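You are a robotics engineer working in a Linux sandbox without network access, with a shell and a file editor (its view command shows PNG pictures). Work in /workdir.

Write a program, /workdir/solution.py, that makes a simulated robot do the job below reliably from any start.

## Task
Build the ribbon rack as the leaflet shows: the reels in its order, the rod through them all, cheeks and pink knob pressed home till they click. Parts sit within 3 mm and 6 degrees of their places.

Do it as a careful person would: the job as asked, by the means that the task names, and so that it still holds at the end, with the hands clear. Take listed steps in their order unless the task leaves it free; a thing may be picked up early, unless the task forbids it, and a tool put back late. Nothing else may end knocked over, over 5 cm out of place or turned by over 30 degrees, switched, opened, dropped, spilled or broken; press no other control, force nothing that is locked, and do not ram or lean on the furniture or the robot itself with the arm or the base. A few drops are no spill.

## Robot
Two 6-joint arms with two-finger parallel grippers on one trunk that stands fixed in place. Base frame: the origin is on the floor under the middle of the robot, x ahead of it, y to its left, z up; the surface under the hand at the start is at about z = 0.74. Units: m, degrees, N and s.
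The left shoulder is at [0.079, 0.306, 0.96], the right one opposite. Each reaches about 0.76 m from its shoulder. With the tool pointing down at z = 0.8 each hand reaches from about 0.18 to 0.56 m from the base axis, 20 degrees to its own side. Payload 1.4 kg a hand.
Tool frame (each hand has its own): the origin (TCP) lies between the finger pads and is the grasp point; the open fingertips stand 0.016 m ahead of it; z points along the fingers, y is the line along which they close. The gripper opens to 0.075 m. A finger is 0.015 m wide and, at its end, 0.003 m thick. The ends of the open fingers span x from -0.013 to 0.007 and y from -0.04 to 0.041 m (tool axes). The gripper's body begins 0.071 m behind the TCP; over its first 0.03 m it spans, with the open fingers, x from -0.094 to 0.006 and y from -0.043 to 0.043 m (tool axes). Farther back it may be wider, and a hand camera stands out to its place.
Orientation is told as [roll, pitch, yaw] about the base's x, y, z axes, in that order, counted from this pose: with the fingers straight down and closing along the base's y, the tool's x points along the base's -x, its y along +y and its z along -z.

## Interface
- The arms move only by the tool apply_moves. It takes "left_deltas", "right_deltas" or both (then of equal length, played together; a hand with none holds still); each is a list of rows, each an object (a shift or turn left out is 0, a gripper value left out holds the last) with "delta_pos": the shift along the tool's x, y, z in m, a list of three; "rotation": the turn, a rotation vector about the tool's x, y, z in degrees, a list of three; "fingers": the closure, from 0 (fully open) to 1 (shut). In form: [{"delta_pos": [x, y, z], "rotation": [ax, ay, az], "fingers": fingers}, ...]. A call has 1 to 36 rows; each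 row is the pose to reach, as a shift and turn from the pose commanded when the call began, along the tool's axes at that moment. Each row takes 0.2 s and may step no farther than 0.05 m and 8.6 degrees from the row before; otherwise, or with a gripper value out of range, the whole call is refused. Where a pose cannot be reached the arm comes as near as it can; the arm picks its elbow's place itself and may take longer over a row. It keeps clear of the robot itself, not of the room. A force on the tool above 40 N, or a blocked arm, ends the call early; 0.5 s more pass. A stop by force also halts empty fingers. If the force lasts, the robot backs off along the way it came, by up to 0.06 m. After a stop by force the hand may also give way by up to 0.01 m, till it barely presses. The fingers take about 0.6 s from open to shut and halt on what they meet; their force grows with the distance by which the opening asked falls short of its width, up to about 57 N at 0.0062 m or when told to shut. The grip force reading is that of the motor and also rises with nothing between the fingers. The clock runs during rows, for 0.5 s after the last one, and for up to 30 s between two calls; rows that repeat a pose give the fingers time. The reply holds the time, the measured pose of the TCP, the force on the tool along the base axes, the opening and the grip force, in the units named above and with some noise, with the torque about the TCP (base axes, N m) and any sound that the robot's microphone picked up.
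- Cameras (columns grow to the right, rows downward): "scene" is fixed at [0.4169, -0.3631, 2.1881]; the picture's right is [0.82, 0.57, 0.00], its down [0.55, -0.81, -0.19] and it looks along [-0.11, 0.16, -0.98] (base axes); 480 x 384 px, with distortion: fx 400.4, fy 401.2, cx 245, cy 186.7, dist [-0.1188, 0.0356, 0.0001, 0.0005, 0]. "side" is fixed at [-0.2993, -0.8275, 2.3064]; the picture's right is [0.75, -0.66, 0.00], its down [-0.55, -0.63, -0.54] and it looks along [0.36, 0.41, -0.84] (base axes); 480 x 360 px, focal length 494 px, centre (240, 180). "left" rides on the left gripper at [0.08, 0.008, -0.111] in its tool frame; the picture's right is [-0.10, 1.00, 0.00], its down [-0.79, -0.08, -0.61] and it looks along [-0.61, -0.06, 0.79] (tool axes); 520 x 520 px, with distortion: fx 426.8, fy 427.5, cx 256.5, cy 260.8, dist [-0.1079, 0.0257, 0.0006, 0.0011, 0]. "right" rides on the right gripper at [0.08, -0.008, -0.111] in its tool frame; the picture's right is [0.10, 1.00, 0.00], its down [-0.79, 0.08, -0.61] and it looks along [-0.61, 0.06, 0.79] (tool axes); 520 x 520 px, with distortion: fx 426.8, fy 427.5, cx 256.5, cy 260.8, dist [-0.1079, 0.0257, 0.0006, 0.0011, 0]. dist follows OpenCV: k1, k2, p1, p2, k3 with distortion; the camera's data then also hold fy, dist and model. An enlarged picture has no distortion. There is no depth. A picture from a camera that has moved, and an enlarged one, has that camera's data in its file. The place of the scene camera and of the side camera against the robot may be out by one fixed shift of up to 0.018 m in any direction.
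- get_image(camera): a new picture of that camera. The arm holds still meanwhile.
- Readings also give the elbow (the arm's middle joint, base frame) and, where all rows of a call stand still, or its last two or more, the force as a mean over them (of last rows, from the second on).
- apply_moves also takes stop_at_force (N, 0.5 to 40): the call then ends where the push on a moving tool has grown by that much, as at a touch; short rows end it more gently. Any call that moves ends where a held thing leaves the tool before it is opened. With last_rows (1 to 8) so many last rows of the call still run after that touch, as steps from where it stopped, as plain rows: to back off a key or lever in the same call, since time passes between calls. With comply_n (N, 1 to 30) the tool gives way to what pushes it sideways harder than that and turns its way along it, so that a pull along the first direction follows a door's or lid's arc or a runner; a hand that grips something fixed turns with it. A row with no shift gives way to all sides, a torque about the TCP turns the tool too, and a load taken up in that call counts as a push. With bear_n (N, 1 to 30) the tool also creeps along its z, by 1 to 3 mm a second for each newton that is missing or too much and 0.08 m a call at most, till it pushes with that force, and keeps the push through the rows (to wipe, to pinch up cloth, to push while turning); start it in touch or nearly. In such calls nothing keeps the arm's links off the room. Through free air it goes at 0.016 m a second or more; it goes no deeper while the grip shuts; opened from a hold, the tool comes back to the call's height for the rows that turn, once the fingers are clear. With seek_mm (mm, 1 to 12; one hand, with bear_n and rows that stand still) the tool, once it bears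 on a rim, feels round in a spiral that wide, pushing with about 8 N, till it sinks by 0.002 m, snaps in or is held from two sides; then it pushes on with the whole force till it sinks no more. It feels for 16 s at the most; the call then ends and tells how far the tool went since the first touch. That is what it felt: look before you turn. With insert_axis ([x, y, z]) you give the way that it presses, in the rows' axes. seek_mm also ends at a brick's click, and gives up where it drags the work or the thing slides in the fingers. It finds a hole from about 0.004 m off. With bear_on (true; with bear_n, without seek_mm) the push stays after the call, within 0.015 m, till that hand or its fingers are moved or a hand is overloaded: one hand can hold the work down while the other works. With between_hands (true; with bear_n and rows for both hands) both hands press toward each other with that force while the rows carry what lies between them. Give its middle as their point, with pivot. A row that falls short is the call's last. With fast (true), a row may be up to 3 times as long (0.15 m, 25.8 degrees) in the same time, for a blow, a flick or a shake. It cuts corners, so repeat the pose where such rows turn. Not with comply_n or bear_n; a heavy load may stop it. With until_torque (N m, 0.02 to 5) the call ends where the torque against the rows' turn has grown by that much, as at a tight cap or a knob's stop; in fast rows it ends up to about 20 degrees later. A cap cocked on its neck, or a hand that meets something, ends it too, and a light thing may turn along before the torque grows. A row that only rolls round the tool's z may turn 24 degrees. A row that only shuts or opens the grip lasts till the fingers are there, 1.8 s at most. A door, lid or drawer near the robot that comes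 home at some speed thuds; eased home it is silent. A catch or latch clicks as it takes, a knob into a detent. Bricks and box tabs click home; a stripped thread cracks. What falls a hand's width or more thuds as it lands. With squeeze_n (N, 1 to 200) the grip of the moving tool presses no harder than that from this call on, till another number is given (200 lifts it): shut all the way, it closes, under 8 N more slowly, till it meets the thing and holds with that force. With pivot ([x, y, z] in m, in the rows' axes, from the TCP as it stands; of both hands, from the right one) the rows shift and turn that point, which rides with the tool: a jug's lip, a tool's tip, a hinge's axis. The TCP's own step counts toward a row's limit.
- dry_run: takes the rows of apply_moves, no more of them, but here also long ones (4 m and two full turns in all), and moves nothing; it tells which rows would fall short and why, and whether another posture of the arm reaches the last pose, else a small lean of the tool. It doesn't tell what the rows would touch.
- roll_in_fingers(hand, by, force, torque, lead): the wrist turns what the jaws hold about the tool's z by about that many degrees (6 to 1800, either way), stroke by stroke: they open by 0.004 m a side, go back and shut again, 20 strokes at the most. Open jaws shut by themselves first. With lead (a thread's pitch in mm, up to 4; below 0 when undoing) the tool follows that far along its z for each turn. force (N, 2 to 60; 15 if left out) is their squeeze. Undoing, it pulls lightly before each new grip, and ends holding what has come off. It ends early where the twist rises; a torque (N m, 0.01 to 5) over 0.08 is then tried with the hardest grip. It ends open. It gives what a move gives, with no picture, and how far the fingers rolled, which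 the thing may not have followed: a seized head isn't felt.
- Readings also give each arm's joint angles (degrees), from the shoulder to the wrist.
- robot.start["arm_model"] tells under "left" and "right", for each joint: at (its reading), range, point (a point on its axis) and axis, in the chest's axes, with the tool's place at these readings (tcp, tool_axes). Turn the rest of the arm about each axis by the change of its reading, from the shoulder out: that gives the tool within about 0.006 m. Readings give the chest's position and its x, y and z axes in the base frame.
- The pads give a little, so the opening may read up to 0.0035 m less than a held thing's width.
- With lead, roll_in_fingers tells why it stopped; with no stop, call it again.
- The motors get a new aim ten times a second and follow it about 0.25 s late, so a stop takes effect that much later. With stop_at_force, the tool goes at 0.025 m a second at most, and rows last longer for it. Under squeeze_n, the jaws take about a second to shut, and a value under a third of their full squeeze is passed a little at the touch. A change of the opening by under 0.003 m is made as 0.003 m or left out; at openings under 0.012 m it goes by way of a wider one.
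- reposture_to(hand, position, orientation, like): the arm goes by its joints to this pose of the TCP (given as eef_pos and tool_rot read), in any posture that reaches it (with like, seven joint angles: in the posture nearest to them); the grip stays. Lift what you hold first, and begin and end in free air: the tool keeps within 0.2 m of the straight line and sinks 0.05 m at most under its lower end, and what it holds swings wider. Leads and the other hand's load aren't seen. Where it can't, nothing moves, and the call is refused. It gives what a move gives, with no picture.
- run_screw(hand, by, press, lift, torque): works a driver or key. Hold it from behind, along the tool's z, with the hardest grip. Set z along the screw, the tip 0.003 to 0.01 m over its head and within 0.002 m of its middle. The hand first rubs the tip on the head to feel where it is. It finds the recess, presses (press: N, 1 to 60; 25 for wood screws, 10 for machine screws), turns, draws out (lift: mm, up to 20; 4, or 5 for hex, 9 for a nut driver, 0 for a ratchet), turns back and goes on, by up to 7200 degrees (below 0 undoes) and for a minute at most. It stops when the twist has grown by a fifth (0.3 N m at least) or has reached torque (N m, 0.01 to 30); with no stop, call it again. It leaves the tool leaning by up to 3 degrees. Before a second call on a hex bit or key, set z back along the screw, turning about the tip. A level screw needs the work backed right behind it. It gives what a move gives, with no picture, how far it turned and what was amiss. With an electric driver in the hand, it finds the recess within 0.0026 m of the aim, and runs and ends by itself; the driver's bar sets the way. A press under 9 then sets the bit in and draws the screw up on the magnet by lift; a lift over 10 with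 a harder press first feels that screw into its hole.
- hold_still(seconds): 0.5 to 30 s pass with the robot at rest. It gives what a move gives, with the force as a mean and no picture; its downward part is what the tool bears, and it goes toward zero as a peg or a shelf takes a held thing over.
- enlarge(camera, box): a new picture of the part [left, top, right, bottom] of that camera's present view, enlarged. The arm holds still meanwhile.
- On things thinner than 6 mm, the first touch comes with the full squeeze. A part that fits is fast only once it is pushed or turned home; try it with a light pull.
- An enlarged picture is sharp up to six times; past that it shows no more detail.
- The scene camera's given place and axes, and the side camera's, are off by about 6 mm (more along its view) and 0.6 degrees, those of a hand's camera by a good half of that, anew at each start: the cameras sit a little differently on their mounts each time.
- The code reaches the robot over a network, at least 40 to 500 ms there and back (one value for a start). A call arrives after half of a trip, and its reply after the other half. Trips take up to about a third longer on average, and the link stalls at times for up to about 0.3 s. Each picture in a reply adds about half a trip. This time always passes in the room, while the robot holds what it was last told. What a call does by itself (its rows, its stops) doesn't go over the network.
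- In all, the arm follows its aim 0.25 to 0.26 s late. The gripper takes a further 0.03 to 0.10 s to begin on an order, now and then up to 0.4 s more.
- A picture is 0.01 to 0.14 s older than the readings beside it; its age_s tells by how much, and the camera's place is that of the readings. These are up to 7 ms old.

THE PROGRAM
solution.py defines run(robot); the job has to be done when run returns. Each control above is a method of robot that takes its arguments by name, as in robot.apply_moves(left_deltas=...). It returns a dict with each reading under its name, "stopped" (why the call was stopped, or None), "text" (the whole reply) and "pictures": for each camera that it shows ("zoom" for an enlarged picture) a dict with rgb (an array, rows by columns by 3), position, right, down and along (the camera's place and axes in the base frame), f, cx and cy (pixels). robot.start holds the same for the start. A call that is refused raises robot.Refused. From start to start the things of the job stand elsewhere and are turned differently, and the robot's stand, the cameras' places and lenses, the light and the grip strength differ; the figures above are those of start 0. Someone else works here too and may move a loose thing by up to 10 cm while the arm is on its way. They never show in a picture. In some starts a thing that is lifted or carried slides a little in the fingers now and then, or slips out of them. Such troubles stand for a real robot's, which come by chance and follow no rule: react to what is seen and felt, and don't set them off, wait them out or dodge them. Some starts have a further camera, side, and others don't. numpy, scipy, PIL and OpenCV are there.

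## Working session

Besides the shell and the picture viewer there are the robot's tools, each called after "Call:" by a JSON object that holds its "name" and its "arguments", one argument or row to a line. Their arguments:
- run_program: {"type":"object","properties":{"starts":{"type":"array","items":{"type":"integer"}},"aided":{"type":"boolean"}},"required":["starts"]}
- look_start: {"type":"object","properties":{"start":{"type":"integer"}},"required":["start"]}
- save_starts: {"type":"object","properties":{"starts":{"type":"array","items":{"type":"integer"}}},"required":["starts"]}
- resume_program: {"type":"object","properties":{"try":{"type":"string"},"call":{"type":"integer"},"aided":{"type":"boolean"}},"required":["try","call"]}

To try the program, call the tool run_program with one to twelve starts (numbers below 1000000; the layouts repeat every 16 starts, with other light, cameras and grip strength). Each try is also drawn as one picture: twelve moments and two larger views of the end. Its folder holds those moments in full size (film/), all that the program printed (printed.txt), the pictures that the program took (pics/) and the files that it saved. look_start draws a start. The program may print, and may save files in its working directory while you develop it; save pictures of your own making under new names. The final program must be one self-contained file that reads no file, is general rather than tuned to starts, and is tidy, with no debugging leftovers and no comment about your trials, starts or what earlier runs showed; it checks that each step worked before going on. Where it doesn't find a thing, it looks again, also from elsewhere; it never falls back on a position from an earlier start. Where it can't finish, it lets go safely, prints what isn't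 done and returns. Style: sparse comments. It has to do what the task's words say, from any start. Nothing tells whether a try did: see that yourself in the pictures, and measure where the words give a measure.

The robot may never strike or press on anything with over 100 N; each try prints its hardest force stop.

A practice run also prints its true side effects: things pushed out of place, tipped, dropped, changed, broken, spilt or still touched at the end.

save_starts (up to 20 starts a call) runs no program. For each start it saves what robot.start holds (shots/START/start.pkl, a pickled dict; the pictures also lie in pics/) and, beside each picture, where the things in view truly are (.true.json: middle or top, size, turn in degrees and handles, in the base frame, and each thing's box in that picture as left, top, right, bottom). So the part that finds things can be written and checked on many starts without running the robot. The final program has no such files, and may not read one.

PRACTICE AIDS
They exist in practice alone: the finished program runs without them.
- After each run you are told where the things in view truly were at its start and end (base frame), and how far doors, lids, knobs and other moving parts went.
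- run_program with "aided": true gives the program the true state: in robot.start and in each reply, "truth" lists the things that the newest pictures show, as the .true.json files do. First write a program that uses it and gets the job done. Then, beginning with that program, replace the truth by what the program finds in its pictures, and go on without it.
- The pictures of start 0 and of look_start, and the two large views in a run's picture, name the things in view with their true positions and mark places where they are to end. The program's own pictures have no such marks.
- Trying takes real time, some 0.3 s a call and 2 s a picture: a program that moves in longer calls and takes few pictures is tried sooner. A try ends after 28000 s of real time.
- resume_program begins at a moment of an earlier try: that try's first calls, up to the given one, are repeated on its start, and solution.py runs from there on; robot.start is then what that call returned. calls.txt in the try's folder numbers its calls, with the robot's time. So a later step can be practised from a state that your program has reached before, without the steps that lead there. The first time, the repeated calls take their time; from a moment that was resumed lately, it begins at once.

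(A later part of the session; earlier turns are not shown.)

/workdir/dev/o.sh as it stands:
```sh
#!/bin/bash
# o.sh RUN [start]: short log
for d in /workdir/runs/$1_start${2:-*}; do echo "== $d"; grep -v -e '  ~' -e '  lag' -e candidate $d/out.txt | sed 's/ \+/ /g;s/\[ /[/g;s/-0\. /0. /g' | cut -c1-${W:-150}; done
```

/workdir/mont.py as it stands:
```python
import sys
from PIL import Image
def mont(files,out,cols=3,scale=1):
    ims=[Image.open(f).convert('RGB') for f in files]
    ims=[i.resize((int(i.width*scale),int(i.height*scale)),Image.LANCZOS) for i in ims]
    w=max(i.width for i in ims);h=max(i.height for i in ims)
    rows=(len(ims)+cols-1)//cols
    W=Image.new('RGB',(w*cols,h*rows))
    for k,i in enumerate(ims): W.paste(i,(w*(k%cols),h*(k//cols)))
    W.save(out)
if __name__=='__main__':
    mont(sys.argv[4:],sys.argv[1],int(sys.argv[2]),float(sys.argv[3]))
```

View /tmp/m.jpg

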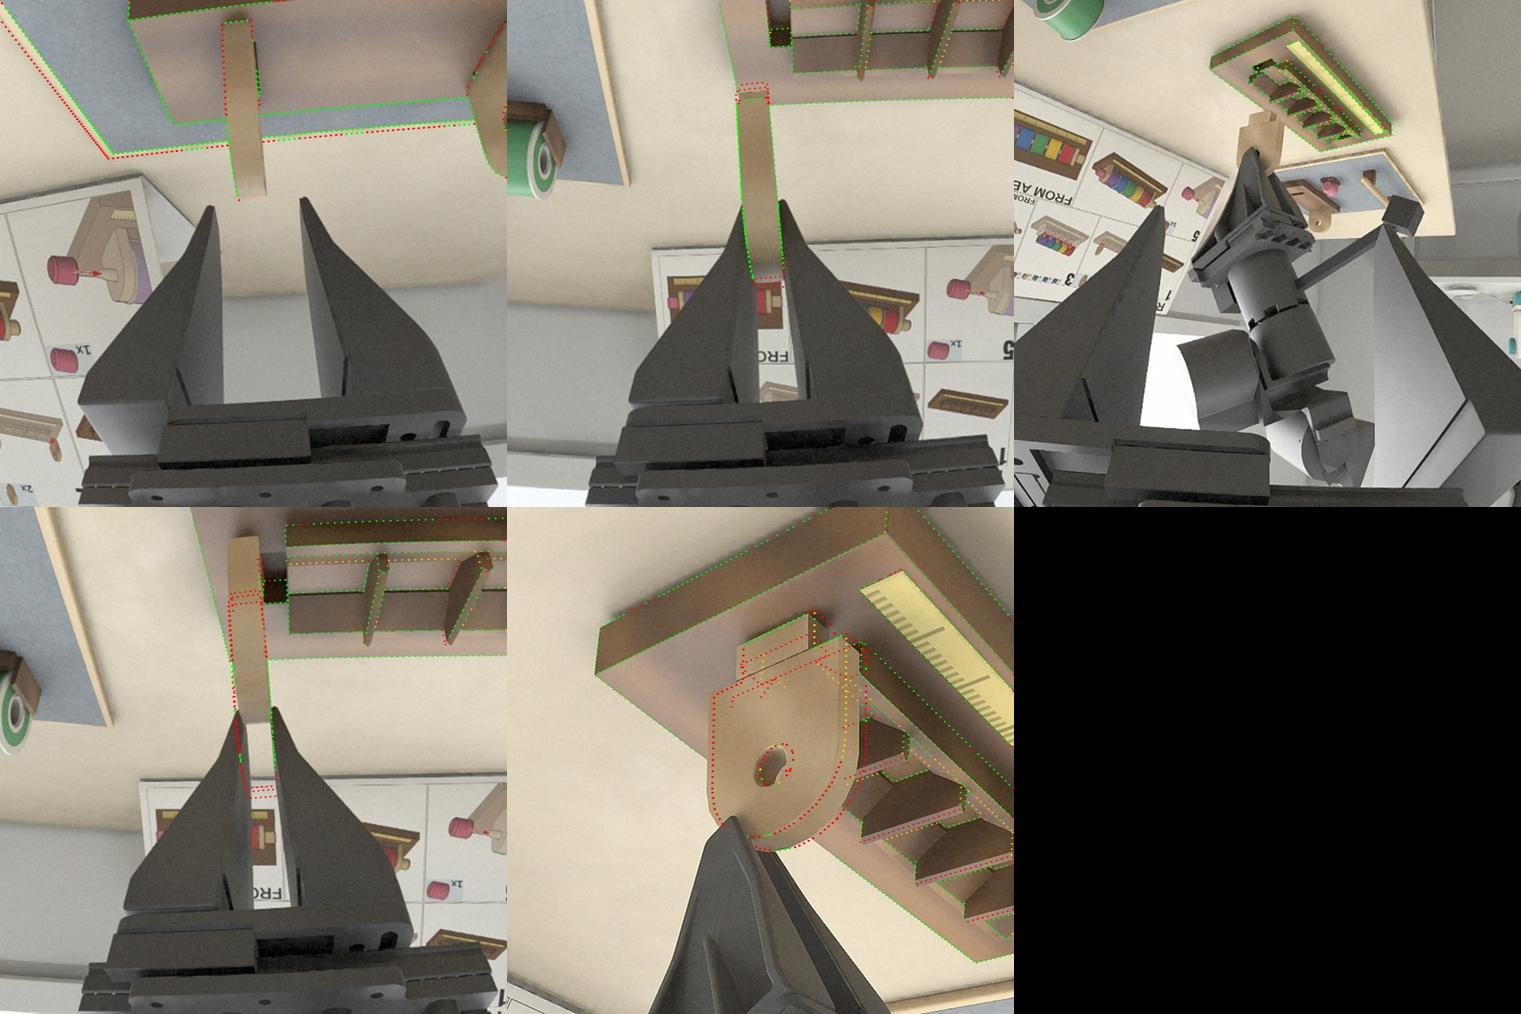

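```bash
cd /workdir/runs/021_start3; python3 - <<'E'
import pickle
L=pickle.load(open('log.pkl','rb'))
for i in range(29,50):
    n,k,r=L[i]
    if 'left_eef_pos' in r: print(i,n,r['left_eef_pos'],r['left_tool_rot'],r['left_contact_force'],r['left_finger_gap'],r['left_finger_force'],[l for l in r['text'].split('\n') if not l.startswith(('left_','right_','chest','time_s','stops so'))])
E
ls film; cd ../021_start2; W=150 ../../dev/o.sh 021 2 | grep -v 'stops so far' | head -150
```

```text
29 apply_moves [0.5454, 0.3015, 0.7908] [2.4, -30.9, 5.6] [-0.7, 0.3, 3.5] 0.0096 51.0 ["left joints allow a turn about the tool's z of: [120.0, -110.0]"]
30 apply_moves [0.5438, 0.3018, 0.8081] [2.4, -30.8, 5.6] [-0.3, 0.5, -3.4] 0.0096 50.8 ["left joints allow a turn about the tool's z of: [120.0, -110.0]"]
31 apply_moves [0.4381, -0.0604, 0.8704] [-0.1, -28.1, 11.4] [-6.0, 5.8, -0.1] 0.0096 50.7 ["left joints allow a turn about the tool's z of: [180.0, -60.0]"]
33 apply_moves [0.4385, -0.0606, 0.8704] [-0.2, -28.1, 11.4] [-4.8, 5.3, -1.3] 0.0096 51.1 ["right joints allow a turn about the tool's z of: [200.0, -50.0]"]
35 apply_moves [0.446, -0.0584, 0.8275] [-0.7, -29.2, 11.6] [0.0, -1.2, 5.5] 0.009 51.5 ["left joints allow a turn about the tool's z of: [180.0, -60.0]"]
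38 apply_moves [0.4619, -0.0504, 0.8261] [3.2, -27.9, 10.9] [-6.6, 6.3, 3.9] 0.009 50.8 ["left joints allow a turn about the tool's z of: [180.0, -60.0]"]
39 apply_moves [0.4595, -0.05, 0.82] [3.9, -28.0, 10.5] [2.1, -0.4, 9.1] 0.009 50.7 ["left joints allow a turn about the tool's z of: [180.0, -60.0]"]
40 apply_moves [0.4586, -0.0501, 0.8188] [4.2, -27.9, 10.2] [-1.1, 3.4, 14.8] 0.009 51.4 ["left joints allow a turn about the tool's z of: [180.0, -60.0]"]
41 apply_moves [0.4587, -0.0492, 0.8183] [5.2, -27.3, 9.8] [-2.4, 4.1, 18.0] 0.009 51.1 ["left joints allow a turn about the tool's z of: [180.0, -60.0]"]
42 apply_moves [0.4569, -0.0485, 0.8153] [5.5, -30.0, 9.3] [1.5, -0.9, 23.0] 0.009 50.8 ["left joints allow a turn about the tool's z of: [180.0, -60.0]"]
43 apply_moves [0.4568, -0.0472, 0.8143] [6.2, -29.6, 9.0] [-2.6, 3.6, 23.7] 0.009 51.0 ["left joints allow a turn about the tool's z of: [180.0, -60.0]"]
44 apply_moves [0.4628, -0.0513, 0.818] [5.3, -29.4, 9.8] [1.0, -2.8, 5.7] 0.009 50.9 ["left joints allow a turn about the tool's z of: [180.0, -60.0]", 'stopped in row 7 (left hand): the arm was blocked; the commanded pose is now the measured one']
45 reposture_to [0.4633, -0.0514, 0.8193] [5.2, -29.6, 9.8] [0.0, -1.1, 3.1] 0.009 51.0 []
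46 apply_moves [0.463, -0.0525, 0.8197] [5.2, -29.7, 9.7] [-1.8, -0.6, 2.7] 0.009 50.6 ["left joints allow a turn about the tool's z of: [180.0, -60.0]"]
47 apply_moves [0.4629, -0.0516, 0.8285] [5.7, -29.3, 9.5] [1.8, -0.4, -5.1] 0.009 51.1 ["left joints allow a turn about the tool's z of: [40.0, -60.0]"]
48 apply_moves [0.2842, 0.528, 0.9469] [2.1, 3.0, 28.9] [0.2, 0.0, 1.2] 0.0 39.7 ["left joints allow a turn about the tool's z of: [110.0, -140.0]", "right joints allow a turn about the tool's z of: [140.0, -100.0]", 'stopped in row 36 (left hand): the held thing left the tool; the commanded pose is now the measured one']
49 reposture_to [0.2842, 0.528, 0.9469] [2.1, 3.0, 28.9] [-0.4, 0.4, 0.1] 0.0 39.6 []
00_0s.png
01_9s.png
02_31s.png
03_46s.png
04_65s.png
05_89s.png
06_110s.png
07_134s.png
08_147s.png
09_170s.png
10_183s.png
11_216s.png
== /workdir/runs/021_start2
[9] station 119 25.1 21.7 [549.9 43. ] -4 [424.9 18. ] 6
[9] handle left 4.3 yaw -4 lean 25 slope 0
[14] reach [2.3 -2.7 1.2 -0.3 -0.2 0.4]
[17] reach [3.1 0.7 1.7 -0.1 0.5 0. ]
[20] reach [-0.5 -0.5 0.6 0. 0. 0. ]
[21] grasped base 3.0 [-2.2 -0.2 -1.1 0.1 -0.2 -0.1]
[26] drawn [7.5 1.8 -0.1 0. 0. 0. ]
[26] route right cheek 0.9 0.9 left yaw 6 lean 35 slope 0 9.8 True
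[31] reach [-0.6 0. 1.2 -0.3 -0.1 0.1]
[32] grasped right cheek 9.6 [-2.4 -1. -0.2 -0.3 -0.3 0. ]
[40] hover [-0.9 0.9 -2.2 0.6 -0.2 -0.2]
[41] fed [16.4 -0.5 10. -0.7 -4.1 1.5]
[43] missed [17.8 -0.6 13.5 -1. -4.3 1.3]
[47] hover [0. 1.4 -3.9 0.7 0.1 -0.4]
[48] fed [1.7 0. 8.1 0.6 -1.7 0.1]
[50] missed [-0.4 0.1 11.7 0.1 -2. -1.1]
[54] hover [1.1 -3. 3.3 0.1 -0.3 -0.4]
[56] fed [20.9 1.2 12.7 -0.8 -4.4 2. ]
[58] missed [18.9 -0.1 13.4 -0.8 -4.6 1.3]
[62] hover [-3.2 1.5 -4. 0.8 0.2 -0.3]
[63] fed [8.7 -1.1 10. 0.2 -3. 0.7]
[65] missed [9.1 0. 12.7 0. -3.3 0.2]
[69] hover [0. -2.3 0.9 0.4 0. -0.7]
[71] fed [3.7 1.2 10.6 0.6 -1.9 0.3]
[73] missed [-1.1 0.3 11.4 0.2 -1.9 -1.1]
[77] hover [0.3 -3. 3. 0.3 -0.4 -0.7]
[79] fed [5.2 2. 10. 0.1 -1.4 0.5]
[81] missed [-0.9 1. 9. 0.5 15.2 -1. ]
[85] hover [-0.5 0.9 -1.6 -0.1 -16.2 -0.4]
[87] fed [1.7 1.5 8.6 0.1 -0.7 0.1]
[89] missed [-0.2 0.9 8.5 0.5 14.9 -1. ]
[93] hover [-0.3 2.3 -0.5 0. -15.1 -0.2]
[95] fed [1.5 0.8 9.5 0.2 -0.9 -0.2]
[97] missed [-0.1 0.8 8.5 0.7 15.5 -0.8]
[98] SETBACK the right cheek does not click into its slot
[116] hover [-4. 0.2 2.3 0.1 -3.5 0. ]
[118] fed [15.2 1.7 11.8 -0.7 -3.1 1.4]
[120] missed [13.3 0.2 12.7 -0.8 -3.2 0.6]
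[124] hover [-2.3 -0.6 -4.8 0.8 -0.2 -0.6]
[125] fed [0.9 0.6 8.7 0.5 -1.4 -0.1]
[127] missed [0. 0. 11.9 0. -1.7 -0.8]
[131] hover [-0.9 0.8 -2.6 0.6 0. -0.4]
[132] fed [17.2 -0.5 10.3 -0.8 -3.9 1.6]
[134] missed [18.5 0.5 13.3 -1. -4.1 1.1]
[138] hover [-4.3 1.5 -2.8 0.6 0. -0.7]
[139] fed [2.6 1. 9.1 0.2 -1.8 0.2]
[141] missed [-0.5 0.4 11.5 -0.2 -9.3 -1.3]
[145] hover [-2.5 -0.6 2.7 0.3 7.4 -0.4]
[147] fed [22.5 1.7 13. -0.9 -4.2 2. ]
[149] missed [20.5 0.5 13.7 -1. -4.3 1.6]
[153] hover [-3.9 0.7 -2.3 0.5 -0.1 -0.7]
[154] fed [1.6 1.3 9. 0.5 -1.4 -0.1]
[156] missed [-0.4 0.4 11.8 0.1 -1.9 -1.3]
[160] hover [-2.6 0.9 -3.9 0.7 0.1 -0.4]
[161] fed [-0.1 0. 8.9 0.3 -1.7 0. ]
[163] missed [-0.9 0.1 11.9 -0.3 -10.1 -0.8]
[167] hover [-1.2 0.1 2.2 0.4 8.1 -0.4]
[169] fed [21. 1.1 12.7 -0.8 -4.4 1.9]
[171] missed [18.7 0.4 13.4 -0.8 -4.4 1.3]
[172] SETBACK the right cheek does not click into its slot
[183] SETBACK the right cheek cannot be set in its place in this grip
[192] lay right cheek 4.6 [371.4 180.9 781.3] [-7.8 6.3 0. ] yaw 51 lean 36 slope -0
[200] laid right cheek [-1.4 1.6 0.1 0.1 0. 0. ]
[200] route right cheek 0.7 0.7 right yaw 51 lean 30 slope 0 9.8 True
[206] reach [1.6 3.6 0.5 -0.1 0.1 -0.5]
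[209] reach [-1.2 4. 0. 0. 0.1 -0.4]
[212] reach [0.7 3.2 0.8 0.2 0.1 -0.2]
[213] grasped right cheek 9.6 [-1.4 0.5 -0.6 0. -0.1 0.1]
[221] hover [0.9 -2.1 1.3 -0.6 0.1 -1.6]
[223] fed [6.9 1.2 12.5 0.2 -2.1 -0.3]
[225] missed [-0.3 0. 12.4 0.1 -2.4 -2.3]
[229] hover [-0.6 -0.2 -2.9 0.1 1. -0.1]
[230] fed [9.8 -1.2 12.9 0.3 -2.3 -0.3]
[232] missed [-0.7 0. 13. 0.1 -2.4 -2.7]
[236] hover [0. -2.3 -4.4 0.2 0.9 0.1]
[237] fed [3.9 -1.4 7.8 0.5 -1.6 -0.2]
[239] missed [-1.4 0.1 6.3 0.1 -1.4 -1.1]
[243] hover [-0.9 -1.8 -1.6 0.2 0.2 0. ]
[245] fed [5.1 0.8 7.4 0.3 -1.6 0. ]
[247] missed [-1.5 0. 7.7 0.2 -1.6 -1.5]
[251] hover [-0.7 -2.2 -2.7 0.3 0.3 -0.2]
[252] fed [21.2 -1.7 14.8 0.3 -5.1 0. ]
[254] missed [19.8 0.2 14.4 0.1 -5.2 0.3]
[258] hover [0.5 -3.4 -2.4 0.2 0.4 -0.5]
[260] fed [8.1 1.8 11.2 0.1 -2.1 0.1]
[262] missed [-0.8 0.2 12.9 0. -2.4 -2.3]
[266] hover [-0.1 -1.2 -1.6 -0.1 0.7 -0.1]
[267] fed [7.8 -1.9 13.1 0.2 -2.1 -0.2]
[269] missed [-1.2 0.1 12.7 -0.1 -2.3 -2.4]
[273] hover [1.4 -3.9 0.4 0.3 0. -0.3]
[275] fed [20.7 1.5 12.8 -0.3 -5. 0.5]
[277] missed [20.6 -0.1 14.4 -0.2 -5.2 0.8]
[278] SETBACK the right cheek does not click into its slot
[296] hover [-31.6 7.7 -6.9 1.1 4.6 -4.7]
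[306] fed [8.4 2.3 5.7 0. -2.2 0.5]
[307] press 8 [-0.6 2.5 3. 5.6 -0.2 0.8]
[308] press 12 [-0.4 4.2 3.3 8.1 0.6 0.7]
[309] press 15 [-0.6 4.7 6.2 7.2 0.1 0.6]
[311] SETBACK stopped in row 7 (right hand): the arm was blocked; the commanded pose is now the measured one
[314] lay right cheek 4.1 [479.7 -34.3 779.8] [-6.3 7.8 0. ] yaw 40 lean 30 slope 0
```

```bash
cd /workdir; grep -l seek_mm dev/*.py dev/old/*/* 2>/dev/null; ls runs; grep -l "seek" runs/*/calls.txt | head; cd dev; W=150 ./o.sh 021 1 | grep -v 'stops so far' | head -150
```

```text
dev/e8.py
002_start1
003_start1
004_start1
005_start4
006_start5
007_start6
008_start2
009_start2
010_start2
011_start3
011_start7
012_start4
013_start4
014_start13
015_start13
016_start4
017_start12
017_start14
017_start4
018_start11
018_start14
018_start4
018_start8
019_start0
019_start11
019_start13
019_start14
019_start4
019_start8
020_start11
021_start0
021_start1
021_start2
021_start3
== /workdir/runs/021_start1
[9] station 135 inf 18.0 [434. 59.7] -20 [384. 34.7] 12
[9] handle left 4.0 yaw -20 lean 15 slope 0
[14] reach [-0.4 0.7 1.7 -0.2 0. -0.1]
[15] grasped base 2.8 [-0.9 0.2 0.5 -0.1 -0.2 0. ]
[20] drawn [-5.3 1.6 -0.1 0. 0. -0.5]
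[20] route right cheek 0.0 0.0 left yaw -11 lean 15 slope 0 9.8 True
[25] reach [-1. -0.1 -0.2 0.1 -0.3 0.3]
[26] grasped right cheek 9.6 [-2.2 0. -1.4 -0.2 -0.4 0.3]
[34] hover [-0.7 -0.7 0.7 0.4 -0.7 -0.5]
[36] fed [5.7 2. 10.1 0.1 -0.9 0.3]
[38] missed [0.4 0.7 10.7 -0.3 -0.5 -1. ]
[42] hover [0.2 -1.7 2.9 -0.1 0. -0.4]
[44] fed [4.8 1.7 10.1 -0.2 -0.8 0. ]
[46] missed [0.4 0.9 10.9 -0.5 -0.4 -1. ]
[50] hover [-1.7 -0.1 -1.9 0.4 -0.1 -0.2]
[51] fed [2.7 0.6 8. 0.2 -1.1 -0.1]
[53] missed [0.1 0.7 11.1 -0.2 -0.7 -1.1]
[57] hover [0. -2.4 1.6 0. -0.1 -0.1]
[59] fed [5.2 1.6 10.1 0.1 -0.8 0.1]
[61] missed [0.3 0.7 10.9 -0.2 -0.5 -1.1]
[65] hover [-2.2 0. -3.1 0.5 0.4 -0.4]
[66] fed [2.5 1.1 8.4 0.2 -0.9 -0.2]
[68] missed [0.1 0.7 11. -0.2 -0.8 -1.1]
[72] hover [-2. 0.7 -3.8 0.6 0.5 -0.3]
[73] fed [5.2 1.1 8.4 0.5 -2. 0.1]
[75] missed [-1. 0.5 11.8 0. -1.7 -1.9]
[79] hover [-1.1 -0.6 -1. 0.5 -0.3 -0.2]
[81] fed [4.9 1.7 9.8 -0.1 -0.9 0.1]
[83] missed [0.2 0.7 11. -0.3 -0.6 -1. ]
[87] hover [-2.8 0.1 -3.3 0.6 0.1 -0.4]
[88] fed [3.1 1.3 8.1 0.2 -0.9 -0.2]
[90] missed [0.2 0.8 11. -0.3 -0.6 -1.1]
[91] SETBACK the right cheek does not click into its slot
[109] hover [-1.9 -1.2 1.4 0. 0.3 -0.4]
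[111] fed [6.1 3.1 10.5 0.4 -1.5 0.2]
[113] missed [-0.8 0.5 11.7 0. -1.3 -1.3]
[117] hover [-3.2 -0.6 -2.9 0.5 -0.1 -0.4]
[118] fed [2.6 2. 8. 0.4 -0.7 -0.2]
[120] missed [0. 0.6 11.2 -0.2 -0.5 -1.1]
[124] hover [-2. -1.3 -1.9 0.6 0.3 -0.4]
[126] fed [2.6 1.4 10.6 0.3 -1.2 -0.2]
[128] missed [0. 0. 11.9 -0.2 -1. -0.5]
[132] hover [-2.3 -0.5 -1.2 0.3 -0.1 -0.4]
[134] fed [6.8 0.9 11.1 0.2 -2.3 0.1]
[136] missed [4.5 -0.1 13. -0.2 -2. -0.1]
[140] hover [-2.4 -0.3 -2.4 0.4 -0.1 -0.4]
[141] ! ['heard: snap']
[141] fed [0.2 1.2 -1.5 0.9 -1.2 -0.2]
[145] route left cheek 0.0 0.0 left yaw -10 lean 15 slope 0 9.8 True
[151] reach [0.2 -0.6 0.3 0.1 0. 0.1]
[152] grasped left cheek 9.6 [-1. -0.8 -1.1 -0.1 -0.2 0.2]
[160] hover [-3.5 -1.5 1.3 -0.3 0.4 -0.3]
[162] fed [2.8 -0.6 10.4 0.1 -0.9 -0.2]
[164] missed [0. -0.2 11.5 0. -0.8 0.5]
[168] hover [-2.8 -2.5 -0.3 -0.1 -0.1 -0.4]
[170] fed [3.1 -1.5 1.3 -0.1 -0.9 0.1]
[171] press 8 [0.6 3.5 2.5 0. 0.2 0.7]
[172] ! ['heard: snap']
[172] press 12 [0. 4.7 2.3 1.4 -1.4 0.2]
[176] route red reel 1.5 1.5 right yaw 89 lean 10 slope -0 51 True
[182] reach [0.3 0.1 -0.6 -0.3 0.1 -0.1]
[183] grasped red reel 51.0 [-0.1 0.2 -2.2 -0.2 0.1 -0.1]
[189] hover [0.1 1.1 2.1 -0.1 0.1 0.2]
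[190] led [0.4 -4.5 -2.9 -0.8 -0.2 -0.3]
[191] fed [0.6 0.6 0.3 -0.2 -0.3 -0.1]
[195] left [-0.1 0. 0.7 0.2 0. 0. ]
[195] route yellow reel 0.5 0.5 right yaw 88 lean 16 slope 0 51 True
[200] reach [2.3 1.2 0.3 0.3 0. 0.5]
[201] grasped yellow reel 51.0 [2.8 0.7 -1. 0.4 0. 0.6]
[207] hover [1.3 0.1 2.9 0.2 -0.1 0.1]
[208] led [-2.4 1. -1.9 -0.2 0.3 0.1]
[209] fed [0.2 0.7 0.5 0.2 0.1 -0.4]
[213] left [0. 0.3 0.7 0.2 0. 0.1]
[213] route green reel 0.5 0.5 right yaw 89 lean 16 slope 0 51 True
[218] reach [0.4 -0.7 -0.3 0. -0.2 0.1]
[219] grasped green reel 50.9 [0.1 -0.8 -1.9 0.1 0. 0. ]
[225] hover [-0.5 1.1 1.1 0. 0.1 -0.3]
[226] led [-1.1 0.6 -1.2 -0.1 0.1 0.2]
[227] fed [1.1 0.6 1.4 -0.2 -0.1 -0.2]
[231] left [-0.1 0.1 0.8 0.3 0. 0.1]
[231] route blue reel 0.3 0.3 right yaw 90 lean 21 slope -0 51 True
[236] reach [1.6 0. -0.5 0. -0.1 0. ]
[237] grasped blue reel 50.9 [1. 0.1 -1.3 0. 0. 0. ]
[243] hover [0.8 1.2 3.1 -0.2 -0.2 0.1]
[244] led [-0.7 0.3 -1.7 0.1 0. 0.3]
[245] fed [0.9 0.4 0.7 0.2 0. -0.1]
[249] left [0.2 0.5 0. 0.5 0. 0. ]
[249] route purple reel 0.1 0.1 right yaw 90 lean 21 slope -0 51 True
[254] reach [0.4 -0.9 -0.3 0.1 0. 0. ]
[255] grasped purple reel 50.9 [0. -0.4 -1.2 0.1 0. 0. ]
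[261] hover [0. 1.2 -1.5 -0.3 0.3 -0.2]
[262] led [-0.7 -2.4 26.1 -0.2 0.4 -0.6]
[263] led [-2.6 1.1 -4.3 0.1 0.6 0. ]
[264] fed [0. -1.2 0.5 0.2 0.1 -0.3]
[268] left [0.2 -0.5 0.1 0.7 0. 0.1]
[271] inspect 8.1 8.2 9.9 9.6 10.0 9.7 10.0
[271] route rod inf 14.0 left yaw 79 lean -0 slope 0 24 False
[276] reach [2.5 -2.2 -0.2 0.1 -0.1 0.8]
[277] grasped rod 22.4 [0.9 -0.9 -1.3 0.1 -0.2 0.4]
[278] lay rod 9.3 [337.8 295.5 759.9] [-1.8 -9.8 0.3] yaw -101 lean 2 slope -0
[279] ! ['stopped in row 27 (left hand): the held thing left the tool; the commanded pose is now the measured one']
[280] ! ['heard: thud, thud']
[280] SETBACK stopped in row 27 (left hand): the held thing left the tool; the commanded pose is now the measured one
[294] close 92 [251.8 471.1 752.9] [1.3 -9.8 -1.8]
[296] seek rod [360. 360.] 0 [24.6 430.3 752.1] [-6.2 -7.8 0.3]
[297] seek rod [360. 600.] 49 [435.7 700.9 819.4] [5.6 7.5 3.6]
[299] close 38 [375.2 551.7 752.2] [4.5 -8.9 0.3]
[301] seek rod [360. 120.] 13 [298.3 132.7 752.4] [-4.7 8.8 0.4]
[302] seek rod [600. 360.] 4 [503.2 218.7 759.1] [9.8 -1.8 0.7]
[303] seek rod [600. 600.] 0 [338.6 587.5 752.1] [6.9 7.3 0.3]
[304] seek rod [600. 120.] 4 [269.4 255.4 752. ] [-9.9 1.3 -0.1]
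[305] seek rod [360. -120.] 34 [270.3 -344.4 763.7] [-0.7 -10. 0.6]
[307] close 40 [214.1 -428.2 752.3] [-0.5 -10. 0.3]
[309] seek rod [600. -120.] 15 [393.2 -54.2 761.2] [4.3 -9. 0.7]
[311] close 37 [211.3 -185. 752.3] [-0.4 -10. 0.3]
[313] seek rod [360. -360.] -1 [276.9 -366.6 757.2] [-0.6 -10. 0.2]
[314] seek rod [600. -360.] 0 [408.4 -463.8 752.2] [-4.5 8.9 0.4]
[315] seek rod [360. -600.] 0 [65.6 -213.8 751.9] [4.9 8.7 0.3]
[316] seek rod [600. -600.] 0 [231. -153.6 752.2] [-0.3 10. 0.4]
[317] seek rod [360. 360.] 16 [508.6 32.6 752.6] [5.1 -8.6 0.4]
[319] close 12 [504.6 22.8 752.3] [4.7 -8.8 0.3]
[321] seek rod [360. 600.] 0 [-41.4 720.1 752. ] [-1.3 -9.9 0.3]
[322] seek rod [360. 120.] 78 [522.7 -19.6 752.3] [4.6 -8.9 -0.5]
[324] close 38 [518.7 -17.2 752.2] [4.3 -9. 0.2]
[326] seek rod [600. 360.] 60 [518.9 -7.2 752. ] [4.7 -8.8 -0.1]
[328] close 35 [519.6 -15.4 752.2] [4.4 -9. 0.3]
[330] seek rod [600. 600.] 22 [508.8 168.3 752.1] [-1.8 -9.8 0.2]
[332] close 3 [442.1 147.6 752.3] [-4.3 9. 0.3]
[334] seek rod [600. 120.] 83 [520.6 -18.5 752.3] [4.5 -8.9 -0.5]
[336] close 40 [517.7 -17.1 752.1] [4.3 -9. 0.3]
[338] seek rod [360. -120.] 92 [428.4 174.3 752.5] [-4.3 9. 0.4]
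[340] close 41 [514.3 3.9 752.1] [4.8 -8.8 0.3]
[342] seek rod [600. -120.] 51 [522.3 -23.2 752.2] [4.4 -9. 0.3]
[344] close 34 [520.8 -19.5 752.2] [4.4 -9. 0.3]
[346] seek rod [360. -360.] 73 [509.3 -401.4 752.7] [10. -0.3 0.1]
[348] close 26 [531. -413. 786.1] [9.8 -0.9 2. ]
[350] seek rod [600. -360.] 83 [520.5 -18. 755.5] [4.4 -9. 0.5]
[352] close 38 [517.8 -18.5 753.3] [4.2 -9.1 0.4]
[354] seek rod [360. -600.] 99 [303.3 -395.3 752.7] [-10. 0.3 0.4]
[356] close 10 [297.5 -396.6 753.1] [-10. 0.1 0.4]
[358] seek rod [600. -600.] 72 [508.7 16.7 752.5] [4.7 -8.7 -1.1]
[360] close 52 [506.4 19.6 752.3] [4.7 -8.8 0.3]
[362] seek rod [360. 360.] 10 [219.3 382.9 752.3] [-1.5 9.9 0.3]
[364] seek rod [360. 600.] 119 [417.6 975.4 863.9] [6. 5.7 5.6]
[366] close 47 [375.9 693.4 851. ] [6.5 -5.6 5. ]
[368] seek rod [360. 120.] 48 [141.1 -198.4 751.9] [-4.5 8.9 0.1]
[371] close 25 [210.1 -274.9 752.3] [-0.2 -10. 0.4]
[374] seek rod [600. 360.] 0 [423.9 419.2 760.7] [1.8 9.8 0.4]
[376] seek rod [600. 600.] 1 [303.5 557.7 752.3] [-9.7 2.5 0.4]
```

```bash
cd /workdir/dev; W=130 ./o.sh 021 0 | grep -v -e 'stops so far' -e reach | head -170
```

```text
== /workdir/runs/021_start0
[9] station 166 17.5 17.5 [444.2 -132.5] 0 [444.2 -132.5] 0
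[9] route right cheek 4.8 4.8 right yaw 78 lean 35 slope -0 48.0 True
[15] grasped right cheek 47.0 [-0.2 -0.7 -1.2 0.2 0.3 0. ]
[23] hover [-2.8 -3.2 -1.5 -1.3 0.2 -0.3]
[25] fed [29.3 2.5 13.2 1.5 -7. 0.5]
[27] missed [26.8 -1.4 13.7 1.8 -7.2 -0.6]
[31] hover [1.7 -3.9 -1.3 -0.6 -0.6 -0.1]
[33] fed [5.5 2.4 11. 1.4 -1.1 -0.1]
[35] missed [-0.4 -1.4 11.5 1.3 -0.8 -1.8]
[39] hover [3.3 -2.6 -1. -0.2 -0.7 0.2]
[41] fed [4.1 0.5 11. 1.6 -0.9 -0.4]
[43] missed [0.1 -1.4 11.4 1.5 -0.6 -1.5]
[47] hover [1. -3.5 -2. -0.2 -0.3 -0.1]
[49] fed [4.7 1.9 11.2 1.7 -0.9 -0.1]
[51] missed [-0.2 -1.5 11.4 1.6 -0.6 -1.6]
[55] hover [1. -4.6 -0.6 0.1 -0.4 -0.2]
[57] fed [8. -0.7 11.2 1.3 -2.2 0. ]
[59] missed [-1. -1.3 11.3 1.1 -1.9 -2. ]
[63] hover [1.6 -5.7 -1.5 -0.2 -0.6 -0.4]
[64] ! ['heard: snap']
[65] fed [3.9 2.5 0.6 0.5 -1.2 0.2]
[69] route left cheek 0.4 0.4 left yaw -12 lean 25 slope 1 9.8 True
[76] grasped left cheek 9.6 [0.1 0.5 -0.1 -0.2 0. -0.1]
[84] hover [-2.1 2.1 -10.4 1. 1. 0.4]
[87] fed [3.6 -4. 2.5 -0.6 -1.3 -0.5]
[88] press 8 [0.7 1.9 2.4 2.7 -0.7 -0.1]
[89] press 12 [0.3 4.1 1.8 4.8 -2.7 0. ]
[90] ! ['heard: snap']
[90] press 15 [0.3 4.6 3.5 4.4 -1.4 0. ]
[94] route red reel 0.8 0.8 right yaw -93 lean 5 slope 0 51 True
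[101] grasped red reel 50.9 [-0.6 -0.3 -2.2 0.2 0. 0.2]
[107] hover [0.5 -1.1 -0.6 0. 0.3 -0.2]
[108] led [-1.4 0. -2.5 -0.1 0.1 0.1]
[109] fed [0.3 1.2 -0.6 0.8 -0.2 0.1]
[113] left [0.3 0.1 -0.5 -0.8 0. 0. ]
[113] route yellow reel 0.3 0.3 right yaw -93 lean 4 slope 0 51 True
[119] grasped yellow reel 50.9 [-1.5 -1.2 -0.2 0. -0.1 0.2]
[125] hover [1.2 -2.1 1.1 0. 0.2 -0.5]
[126] led [-1.1 1.1 -1.7 0.2 0. 0.2]
[127] fed [0.6 -0.1 -0.6 1.6 0.1 -0.1]
[131] left [0. -0.6 -0.4 -1. 0. -0.1]
[131] route green reel 0.1 0.1 right yaw -93 lean 10 slope -0 51 True
[137] grasped green reel 50.9 [-2.8 0.1 -2. 0.1 -0.1 0.1]
[143] hover [1.7 -1.5 1.7 0.4 0.2 -0.5]
[144] led [-0.7 0.3 -1.6 0. -0.1 0.2]
[145] fed [1. 0. -0.3 1.2 0.2 -0.4]
[149] left [0.1 -0.5 -0.3 -0.7 0. -0.1]
[149] route blue reel 0.2 0.2 right yaw -93 lean 6 slope 0 51 True
[155] grasped blue reel 50.9 [-0.4 -1. -0.9 0. 0.1 0.2]
[161] hover [1.2 -1.6 2. -0.1 0.3 -0.3]
[162] led [-1.7 0.6 -2.3 0. 0.3 0.1]
[163] fed [0.2 -0.1 -0.8 1.5 0.6 -0.4]
[167] left [0.2 -1.1 -0.8 -1.2 0. -0.2]
[167] route purple reel 0.1 0.1 right yaw -94 lean 10 slope 0 51 True
[173] grasped purple reel 50.9 [-3.7 -0.7 -1.7 -0.3 -0.1 0.5]
[179] hover [0.1 -0.2 0.8 0.2 0.4 0. ]
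[180] led [0.6 -3. 50.1 -0.8 -0.8 0. ]
[181] fed [0.9 -0.8 50. -1. -0.6 0.1]
[186] hover [0.3 -0.6 -1.1 0.4 0.1 -0.2]
[187] led [1.3 -3. 50.1 -0.7 -0.9 -0.2]
[188] fed [1.9 -1.2 49.9 -0.9 -0.6 0. ]
[193] hover [1.3 -1.2 -0.1 0.2 0.1 -0.2]
[194] led [0.8 -0.3 34.9 0. -0.4 -0.2]
[195] led [-2. 2. -2.3 0.6 0.5 -0.2]
[196] fed [0.3 -0.2 -0.7 1.7 0.8 -0.6]
[200] left [0.1 -1.1 -0.5 -1. 0. -0.3]
[202] inspect 10.0 10.0 8.5 8.0 9.8 7.9 10.0
[202] route knob 13.2 13.2 left yaw -13 lean 15 slope 1 24 False
[209] grasped knob 23.0 [-0.8 -0.6 -0.9 -0.1 0. 0.2]
[210] lay knob 8.7 [318.4 51.9 750.1] [6.5 7.6 0. ] yaw -41 lean 15 slope 0
[218] laid knob [0.1 0.9 -0.1 0. 0. 0.2]
[218] route rod 5.7 5.7 left yaw -102 lean 23 slope -20 24 True
[224] grasped rod 22.7 [-1.2 0.3 0. -0.1 0.1 0.3]
[230] aim [-0.3 0.7 1.3] [-0.5 0.7 1.4 0. 0. 0.1]
[232] fed 180 [-0.4 182.6 0.4 0.1 0.4 0.2] base [-0.5 -0.1 0. ]
[234] fed 145 [-0.3 150.2 2.2 0.9 0.2 0.1] base [0. -2.3 0.1]
[236] fed 110 [-0.9 113.9 1.4 0.4 0.3 0.5] base [0.2 -0.6 -0.1]
[238] fed 75 [-0.6 78.6 2.3 1.2 0. 0.2] base [0.6 -0.6 0.2]
[240] fed 50 [0. 41.8 -6.4 18.4 -0.2 0.7] base [0.4 0.7 0.1]
[242] fed 12 [-1.1 41.7 -5.4 -24.3 1.8 1.2] base [0.7 0.8 0.8]
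[245] fed 12 [-1.4 23.6 -1.4 2.9 0.9 1.3] base [-0.9 1.9 -0.7]
[248] fed 12 [-1.1 34.3 -2.5 -4.6 0.6 0.5] base [-0.1 -0.1 0. ]
[251] fed 12 [-1.6 27.9 -1.8 -3.6 1. 0.7] base [0.1 1. 0. ]
[254] fed 12 [-0.6 24.9 -15.1 -5. -0.3 -0.8] base [-1.4 2.2 0.1]
[257] fed 12 [-1.7 34.9 -9.6 -4.9 -1.2 0.1] base [-1.4 2.3 1.3]
[260] fed 12 [-1.5 35.8 -11.2 -7. -5.7 1.1] base [-0.2 0.1 -0.1]
[263] fed 12 [0.4 36.8 -14.2 -9.1 -7.4 0.6] base [-1.6 3.2 -0.4]
[266] fed 12 [1.3 35.9 -13.1 -7.3 -11. 0.5] base [-0.1 -1.1 0. ]
[269] fed 12 [3.3 37.4 -13. -6.7 -11.5 -1.5] base [0.3 -1.6 -0.1]
[272] fed 12 [2.8 39. -13.2 -6.7 -11.9 -0.9] base [0.3 -1.2 0. ]
[272] SETBACK the rod does not go through
[284] lay rod 12.1 [361.8 34.2 749.5] [4.6 8.9 0.3] yaw -119 lean -25 slope 2
[293] laid rod [-3.9 -0.5 1.4 -0.1 0. -0.2]
[293] route rod 4.4 4.4 left yaw -118 lean 28 slope 0 24 True
[299] grasped rod 22.4 [0.3 -0.4 -1. 0.2 0. -0.3]
[305] aim [-0.7 1.6 -1.3] [-0.8 1.6 -0.3 0.3 0.1 0. ]
[307] fed 180 [-0.8 182.2 0.5 -0.2 0. 0.4] base [0.2 -0.5 -0.1]
[309] fed 145 [-1. 147. 1.6 0.5 0.5 0.4] base [-0.3 0.5 0.2]
[311] fed 110 [-1.2 114.4 2.3 0.7 0.1 0.4] base [0.6 -1.4 0. ]
[313] fed 75 [-4.5 92.2 1.3 1.3 0.4 2.8] base [-0.8 1. -1.8]
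[316] fed 75 [1.9 82.7 2.1 1.5 0.6 -1.3] base [0.6 -1.3 1.6]
[318] fed 50 [-0.8 51.7 2.1 1.5 0.3 0.2] base [0.6 -0.1 0. ]
[320] fed 12 [-0.8 29.2 1.4 2.2 0.7 0.7] base [0.1 -0.7 0. ]
[323] fed 12 [-0.5 22. 0.2 -0.2 0.9 0.5] base [0. 0.2 0. ]
[326] fed 12 [-1.1 23.5 0.4 0.5 0.2 1. ] base [0.3 -0.3 -0.1]
[329] fed 12 [0.4 21.8 0. 0.1 0.7 -0.1] base [-0.3 0.1 0. ]
[331] fed -4 [0.3 12.5 0. -0.3 0.9 0. ] base [-0.1 0.5 0. ]
[334] fed 12 [-0.2 14.7 0.4 -0.1 -0.1 0.1] base [0.4 0.1 0. ]
[336] fed -4 [-0.6 8.9 0. 0.5 0.5 0.3] base [0.1 0.1 0.1]
[339] fed 12 [0.1 11.3 1.7 0.6 0.2 -0.1] base [0.1 1.6 -0.1]
[341] fed -4 [-0.6 7. 0.1 0.9 0.8 0.2] base [-0.2 -0.8 0.1]
[344] fed -4 [-0.6 5.6 0.2 0. 0.7 0.2] base [0.3 -0.5 0. ]
[348] left [-0.2 -0.3 0.3 -0.1 0. 0. ]
[348] route knob 4.7 4.7 right yaw 51 lean 25 slope 0 24 True
[351] ends -4.9 10.305403
[355] grasped knob 22.4 [-0.6 -1.3 -0.7 0.1 0.1 0.4]
[370] grasped rod 22.7 [-0.6 -0.8 0.2 0. 0.2 0.5]
[372] rod [0.3 2.5 0.1 0.2 0.4 0.1]
[375] aim [-0.3 -6.4 0.1] [-0.4 -6.4 0.1 -0.2 -0.2 -0.4]
[377] fed [-0.3 -1.2 -0.6 1. 0. -0.5] [1.5 2.4 -0.3 0.6 0.3 0.1]
[378] press 8 [3. 0.9 -2.1 -8. -5.5 0.4] [3.5 -1.9 0.8 -0.7 -9. 1.1]
[379] press 12 [4.3 0.9 -3.5 -10.3 -7.1 0.4] [4.8 -1.9 0.9 -0.8 -12. 0.9]
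[380] ! ['heard: snap, pop']
[380] press 15 [4. -0.7 -0.5 -16.7 -12.4 0.2] [4.2 -1.5 0.6 -0.4 -18.2 -0.5]
[381] ! ['heard: snap, pop']
[383] ! ['heard: snap']
[390] inspect 10.0 10.0 9.3 6.3 9.4 8.8 10.0 3.6 10.0
[390] SETBACK the rod is not where it was
[401] close 56 [411. -226.1 750.4] [0.8 -10. 0.4]
[403] seek rod [360. -120.] 39 [547.1 -222.2 750.4] [1.2 -9.9 0.3]
[405] close 10 [546.9 -218.9 750.4] [1.3 -9.9 0.3]
[407] seek rod [600. -120.] 16 [544.8 -234.7 750.4] [1.1 -9.9 0.3]
[409] close 3 [542.9 -234.5 750.5] [1. -9.9 0.4]
[411] seek rod [360. 120.] 25 [271.1 178.8 757.9] [-2.3 -9.7 0.6]
[413] close 15 [226.8 -327.2 750.9] [0. -10. 0.4]
[415] seek rod [600. 120.] 31 [546.1 -209. 751.2] [1.3 -9.9 0.4]
[417] close 10 [545.7 -207.8 750.5] [1.3 -9.9 0.4]
[419] seek rod [360. -360.] 75 [535.8 -331.4 750.2] [10. -0.4 -0.1]
[421] close 21 [534.8 -332.4 750.2] [10. -0.5 0.2]
[423] seek rod [600. -360.] 58 [531. -327. 750.5] [-0.8 -10. 0.4]
[425] close 30 [333. -321.3 750.3] [-10. 0.7 0.2]
[427] seek rod [360. 360.] 0 [195. 109.2 750.5] [-6.1 7.9 0.4]
[428] seek rod [600. 360.] 5 [517.6 16. 750.5] [-2.3 -9.7 -0.2]
[429] seek rod [360. -600.] 56 [282.9 -373. 750.4] [0.8 10. 0.3]
[431] close 66 [265.6 -590.9 750.6] [-0.8 -10. 0.4]
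[431] found table [264.9 -589.4 751.7] [-0.2 -10. -0.4]
[431] station 187 6.1 6.1 [467.3 -115.6] 6 [467.3 -115.6] 6
[433] inspect 10.0 7.0 8.8 6.9 9.3 9.6 9.8 10.0
[433] route knob 37.6 12.3 right yaw -84 lean 5 slope 0 24 False
[435] ends 4.4 8.996341
[435] SETBACK the knob lies the other way round
[444] station 187 6.1 6.1 [467.5 -115.6] 6 [467.5 -115.6] 6
[446] inspect 10.0 8.0 8.9 7.1 9.0 10.0 9.8 10.0
[446] route knob 14.2 14.2 right yaw -84 lean 5 slope -0 24 False
[448] ends -4.7 11.574169
[452] grasped knob 22.7 [-0.1 0.2 -2.7 -0.2 -0.1 -0.1]
[453] lay knob 8.6 [418.1 -265.1 750.3] [5.1 8.6 0. ] yaw 60 lean 5 slope 0
[461] SETBACK the knob is not where it was
[471] SETBACK the base is nowhere to be seen
```

```bash
cd /workdir/runs/021_start0; which gcc cc clang; python3 - <<'E'
import pickle
L=pickle.load(open('log.pkl','rb'))
for i in range(370,391):
    n,k,r=L[i]
    if 'left_eef_pos' in r: print(i,r['left_eef_pos'],r['left_tool_rot'],r['left_contact_force'],r['left_finger_gap'],'|',r['right_eef_pos'],r['right_tool_rot'],r['right_contact_force'],r['right_finger_gap'],[l for l in r['text'].split('\n') if l.startswith(('heard','stopped'))])
E
ls ov_3[789]*; python3 ../../mont.py /tmp/m.jpg 3 0.65 ov_372.jpg ov_375.jpg ov_377.jpg ov_390.jpg ov_240.jpg ov_242.jpg
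```

```text
370 [0.4532, -0.0027, 0.7962] [1.1, -30.1, -86.1] [-1.4, 0.1, 2.8] 0.0227 | [0.4844, -0.2667, 0.8536] [-22.7, -21.0, 108.8] [-2.5, 1.3, 0.1] 0.0224 []
371 [0.4521, -0.0089, 0.7971] [0.5, -29.6, -86.1] [-6.5, 6.0, 0.8] 0.0227 | [0.4845, -0.2667, 0.8536] [-22.7, -21.1, 108.8] [-2.8, 0.4, -0.6] 0.0224 []
373 [0.4521, -0.009, 0.7971] [0.5, -29.5, -86.0] [-5.6, 6.1, 1.3] 0.0227 | [0.4878, -0.263, 0.8028] [-1.9, -22.3, 100.8] [-4.6, -0.6, -0.5] 0.0224 []
374 [0.4521, -0.009, 0.7971] [0.5, -29.4, -86.0] [-5.1, 5.6, 1.4] 0.0227 | [0.4837, -0.255, 0.7979] [-1.0, -22.1, 100.8] [-0.7, -0.5, 2.1] 0.0224 []
376 [0.4521, -0.009, 0.7971] [0.5, -29.3, -86.0] [-4.7, 6.4, 2.3] 0.0227 | [0.4809, -0.2235, 0.7984] [-1.2, -23.4, 100.9] [7.1, -3.0, -1.6] 0.0224 []
378 [0.4523, -0.0114, 0.7984] [0.6, -29.7, -86.1] [-5.3, 13.6, 2.2] 0.0227 | [0.4808, -0.221, 0.7986] [-1.3, -23.7, 101.1] [5.9, -9.3, -0.6] 0.0224 []
379 [0.4522, -0.013, 0.7987] [0.3, -29.0, -86.1] [-8.1, 16.8, 1.0] 0.0227 | [0.4805, -0.2191, 0.799] [-1.1, -22.6, 100.8] [6.6, -13.5, -0.8] 0.0224 []
380 [0.4529, -0.0139, 0.799] [0.9, -29.7, -86.2] [2.5, 13.5, 7.4] 0.0227 | [0.4808, -0.2178, 0.7991] [-1.4, -23.3, 101.1] [6.1, -14.5, -2.2] 0.0224 ['heard: snap, pop']
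381 [0.4527, -0.0086, 0.7977] [0.6, -28.9, -85.9] [0.2, -0.2, -1.9] 0.0227 | [0.4804, -0.2228, 0.7985] [-1.0, -22.6, 100.7] [-2.3, -1.0, -0.2] 0.0224 ['heard: snap, pop']
382 [0.4537, -0.0073, 0.7977] [0.6, -28.8, -85.7] [1.0, -1.0, -0.1] 0.0227 | [0.4804, -0.223, 0.7985] [-1.0, -22.5, 100.7] [-1.3, -1.3, -1.1] 0.0224 []
383 [0.4534, -0.0078, 0.7977] [0.6, -28.8, -85.8] [-2.1, 1.5, -1.2] 0.0387 | [0.4804, -0.2229, 0.7985] [-1.0, -22.5, 100.7] [-1.6, -1.2, -0.3] 0.0224 ['heard: snap']
384 [0.4548, -0.0081, 0.8366] [0.9, -29.0, -86.0] [-0.2, -0.4, -1.2] 0.0387 | [0.4804, -0.2229, 0.7985] [-1.0, -22.5, 100.7] [-1.9, -1.3, -1.0] 0.0224 []
385 [0.455, -0.0082, 0.8369] [1.0, -29.1, -86.0] [-0.3, -0.3, -4.0] 0.0387 | [0.4802, -0.2241, 0.7985] [-1.0, -22.5, 100.5] [-1.9, 0.6, -1.2] 0.0224 []
386 [0.4548, -0.0082, 0.8373] [1.0, -29.1, -86.0] [0.0, 0.0, -2.6] 0.0387 | [0.4803, -0.2238, 0.7986] [-1.0, -22.4, 100.6] [-0.1, 0.2, -0.2] 0.0384 []
387 [0.4551, -0.0084, 0.8378] [1.1, -29.1, -86.0] [0.8, -0.2, -2.9] 0.0387 | [0.48, -0.2246, 0.8372] [-0.9, -22.4, 100.5] [-1.0, 0.3, -2.8] 0.0384 []
388 [0.2536, 0.5445, 0.9531] [-0.1, -0.6, 28.8] [2.8, 2.4, 1.5] 0.0387 | [0.4809, -0.2242, 0.8382] [-1.2, -22.4, 100.6] [-0.2, -0.7, -3.1] 0.0384 []
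389 [0.2532, 0.5443, 0.9531] [-0.1, -0.6, 28.9] [3.0, 3.5, 0.7] 0.0387 | [0.3949, -0.1426, 0.966] [-2.4, -14.9, 29.2] [5.0, 1.4, 0.6] 0.0384 []
ov_372.jpg
ov_375.jpg
ov_377.jpg
ov_390.jpg
ov_392.jpg
ov_393.jpg
ov_394.jpg
ov_395.jpg
ov_396.jpg
ov_397.jpg
ov_398.jpg
ov_399.jpgwhich: no gcc in (/usr/local/sbin:/usr/local/bin:/usr/sbin:/usr/bin:/sbin:/bin)
which: no cc in (/usr/local/sbin:/usr/local/bin:/usr/sbin:/usr/bin:/sbin:/bin)
which: no clang in (/usr/local/sbin:/usr/local/bin:/usr/sbin:/usr/bin:/sbin:/bin)
```

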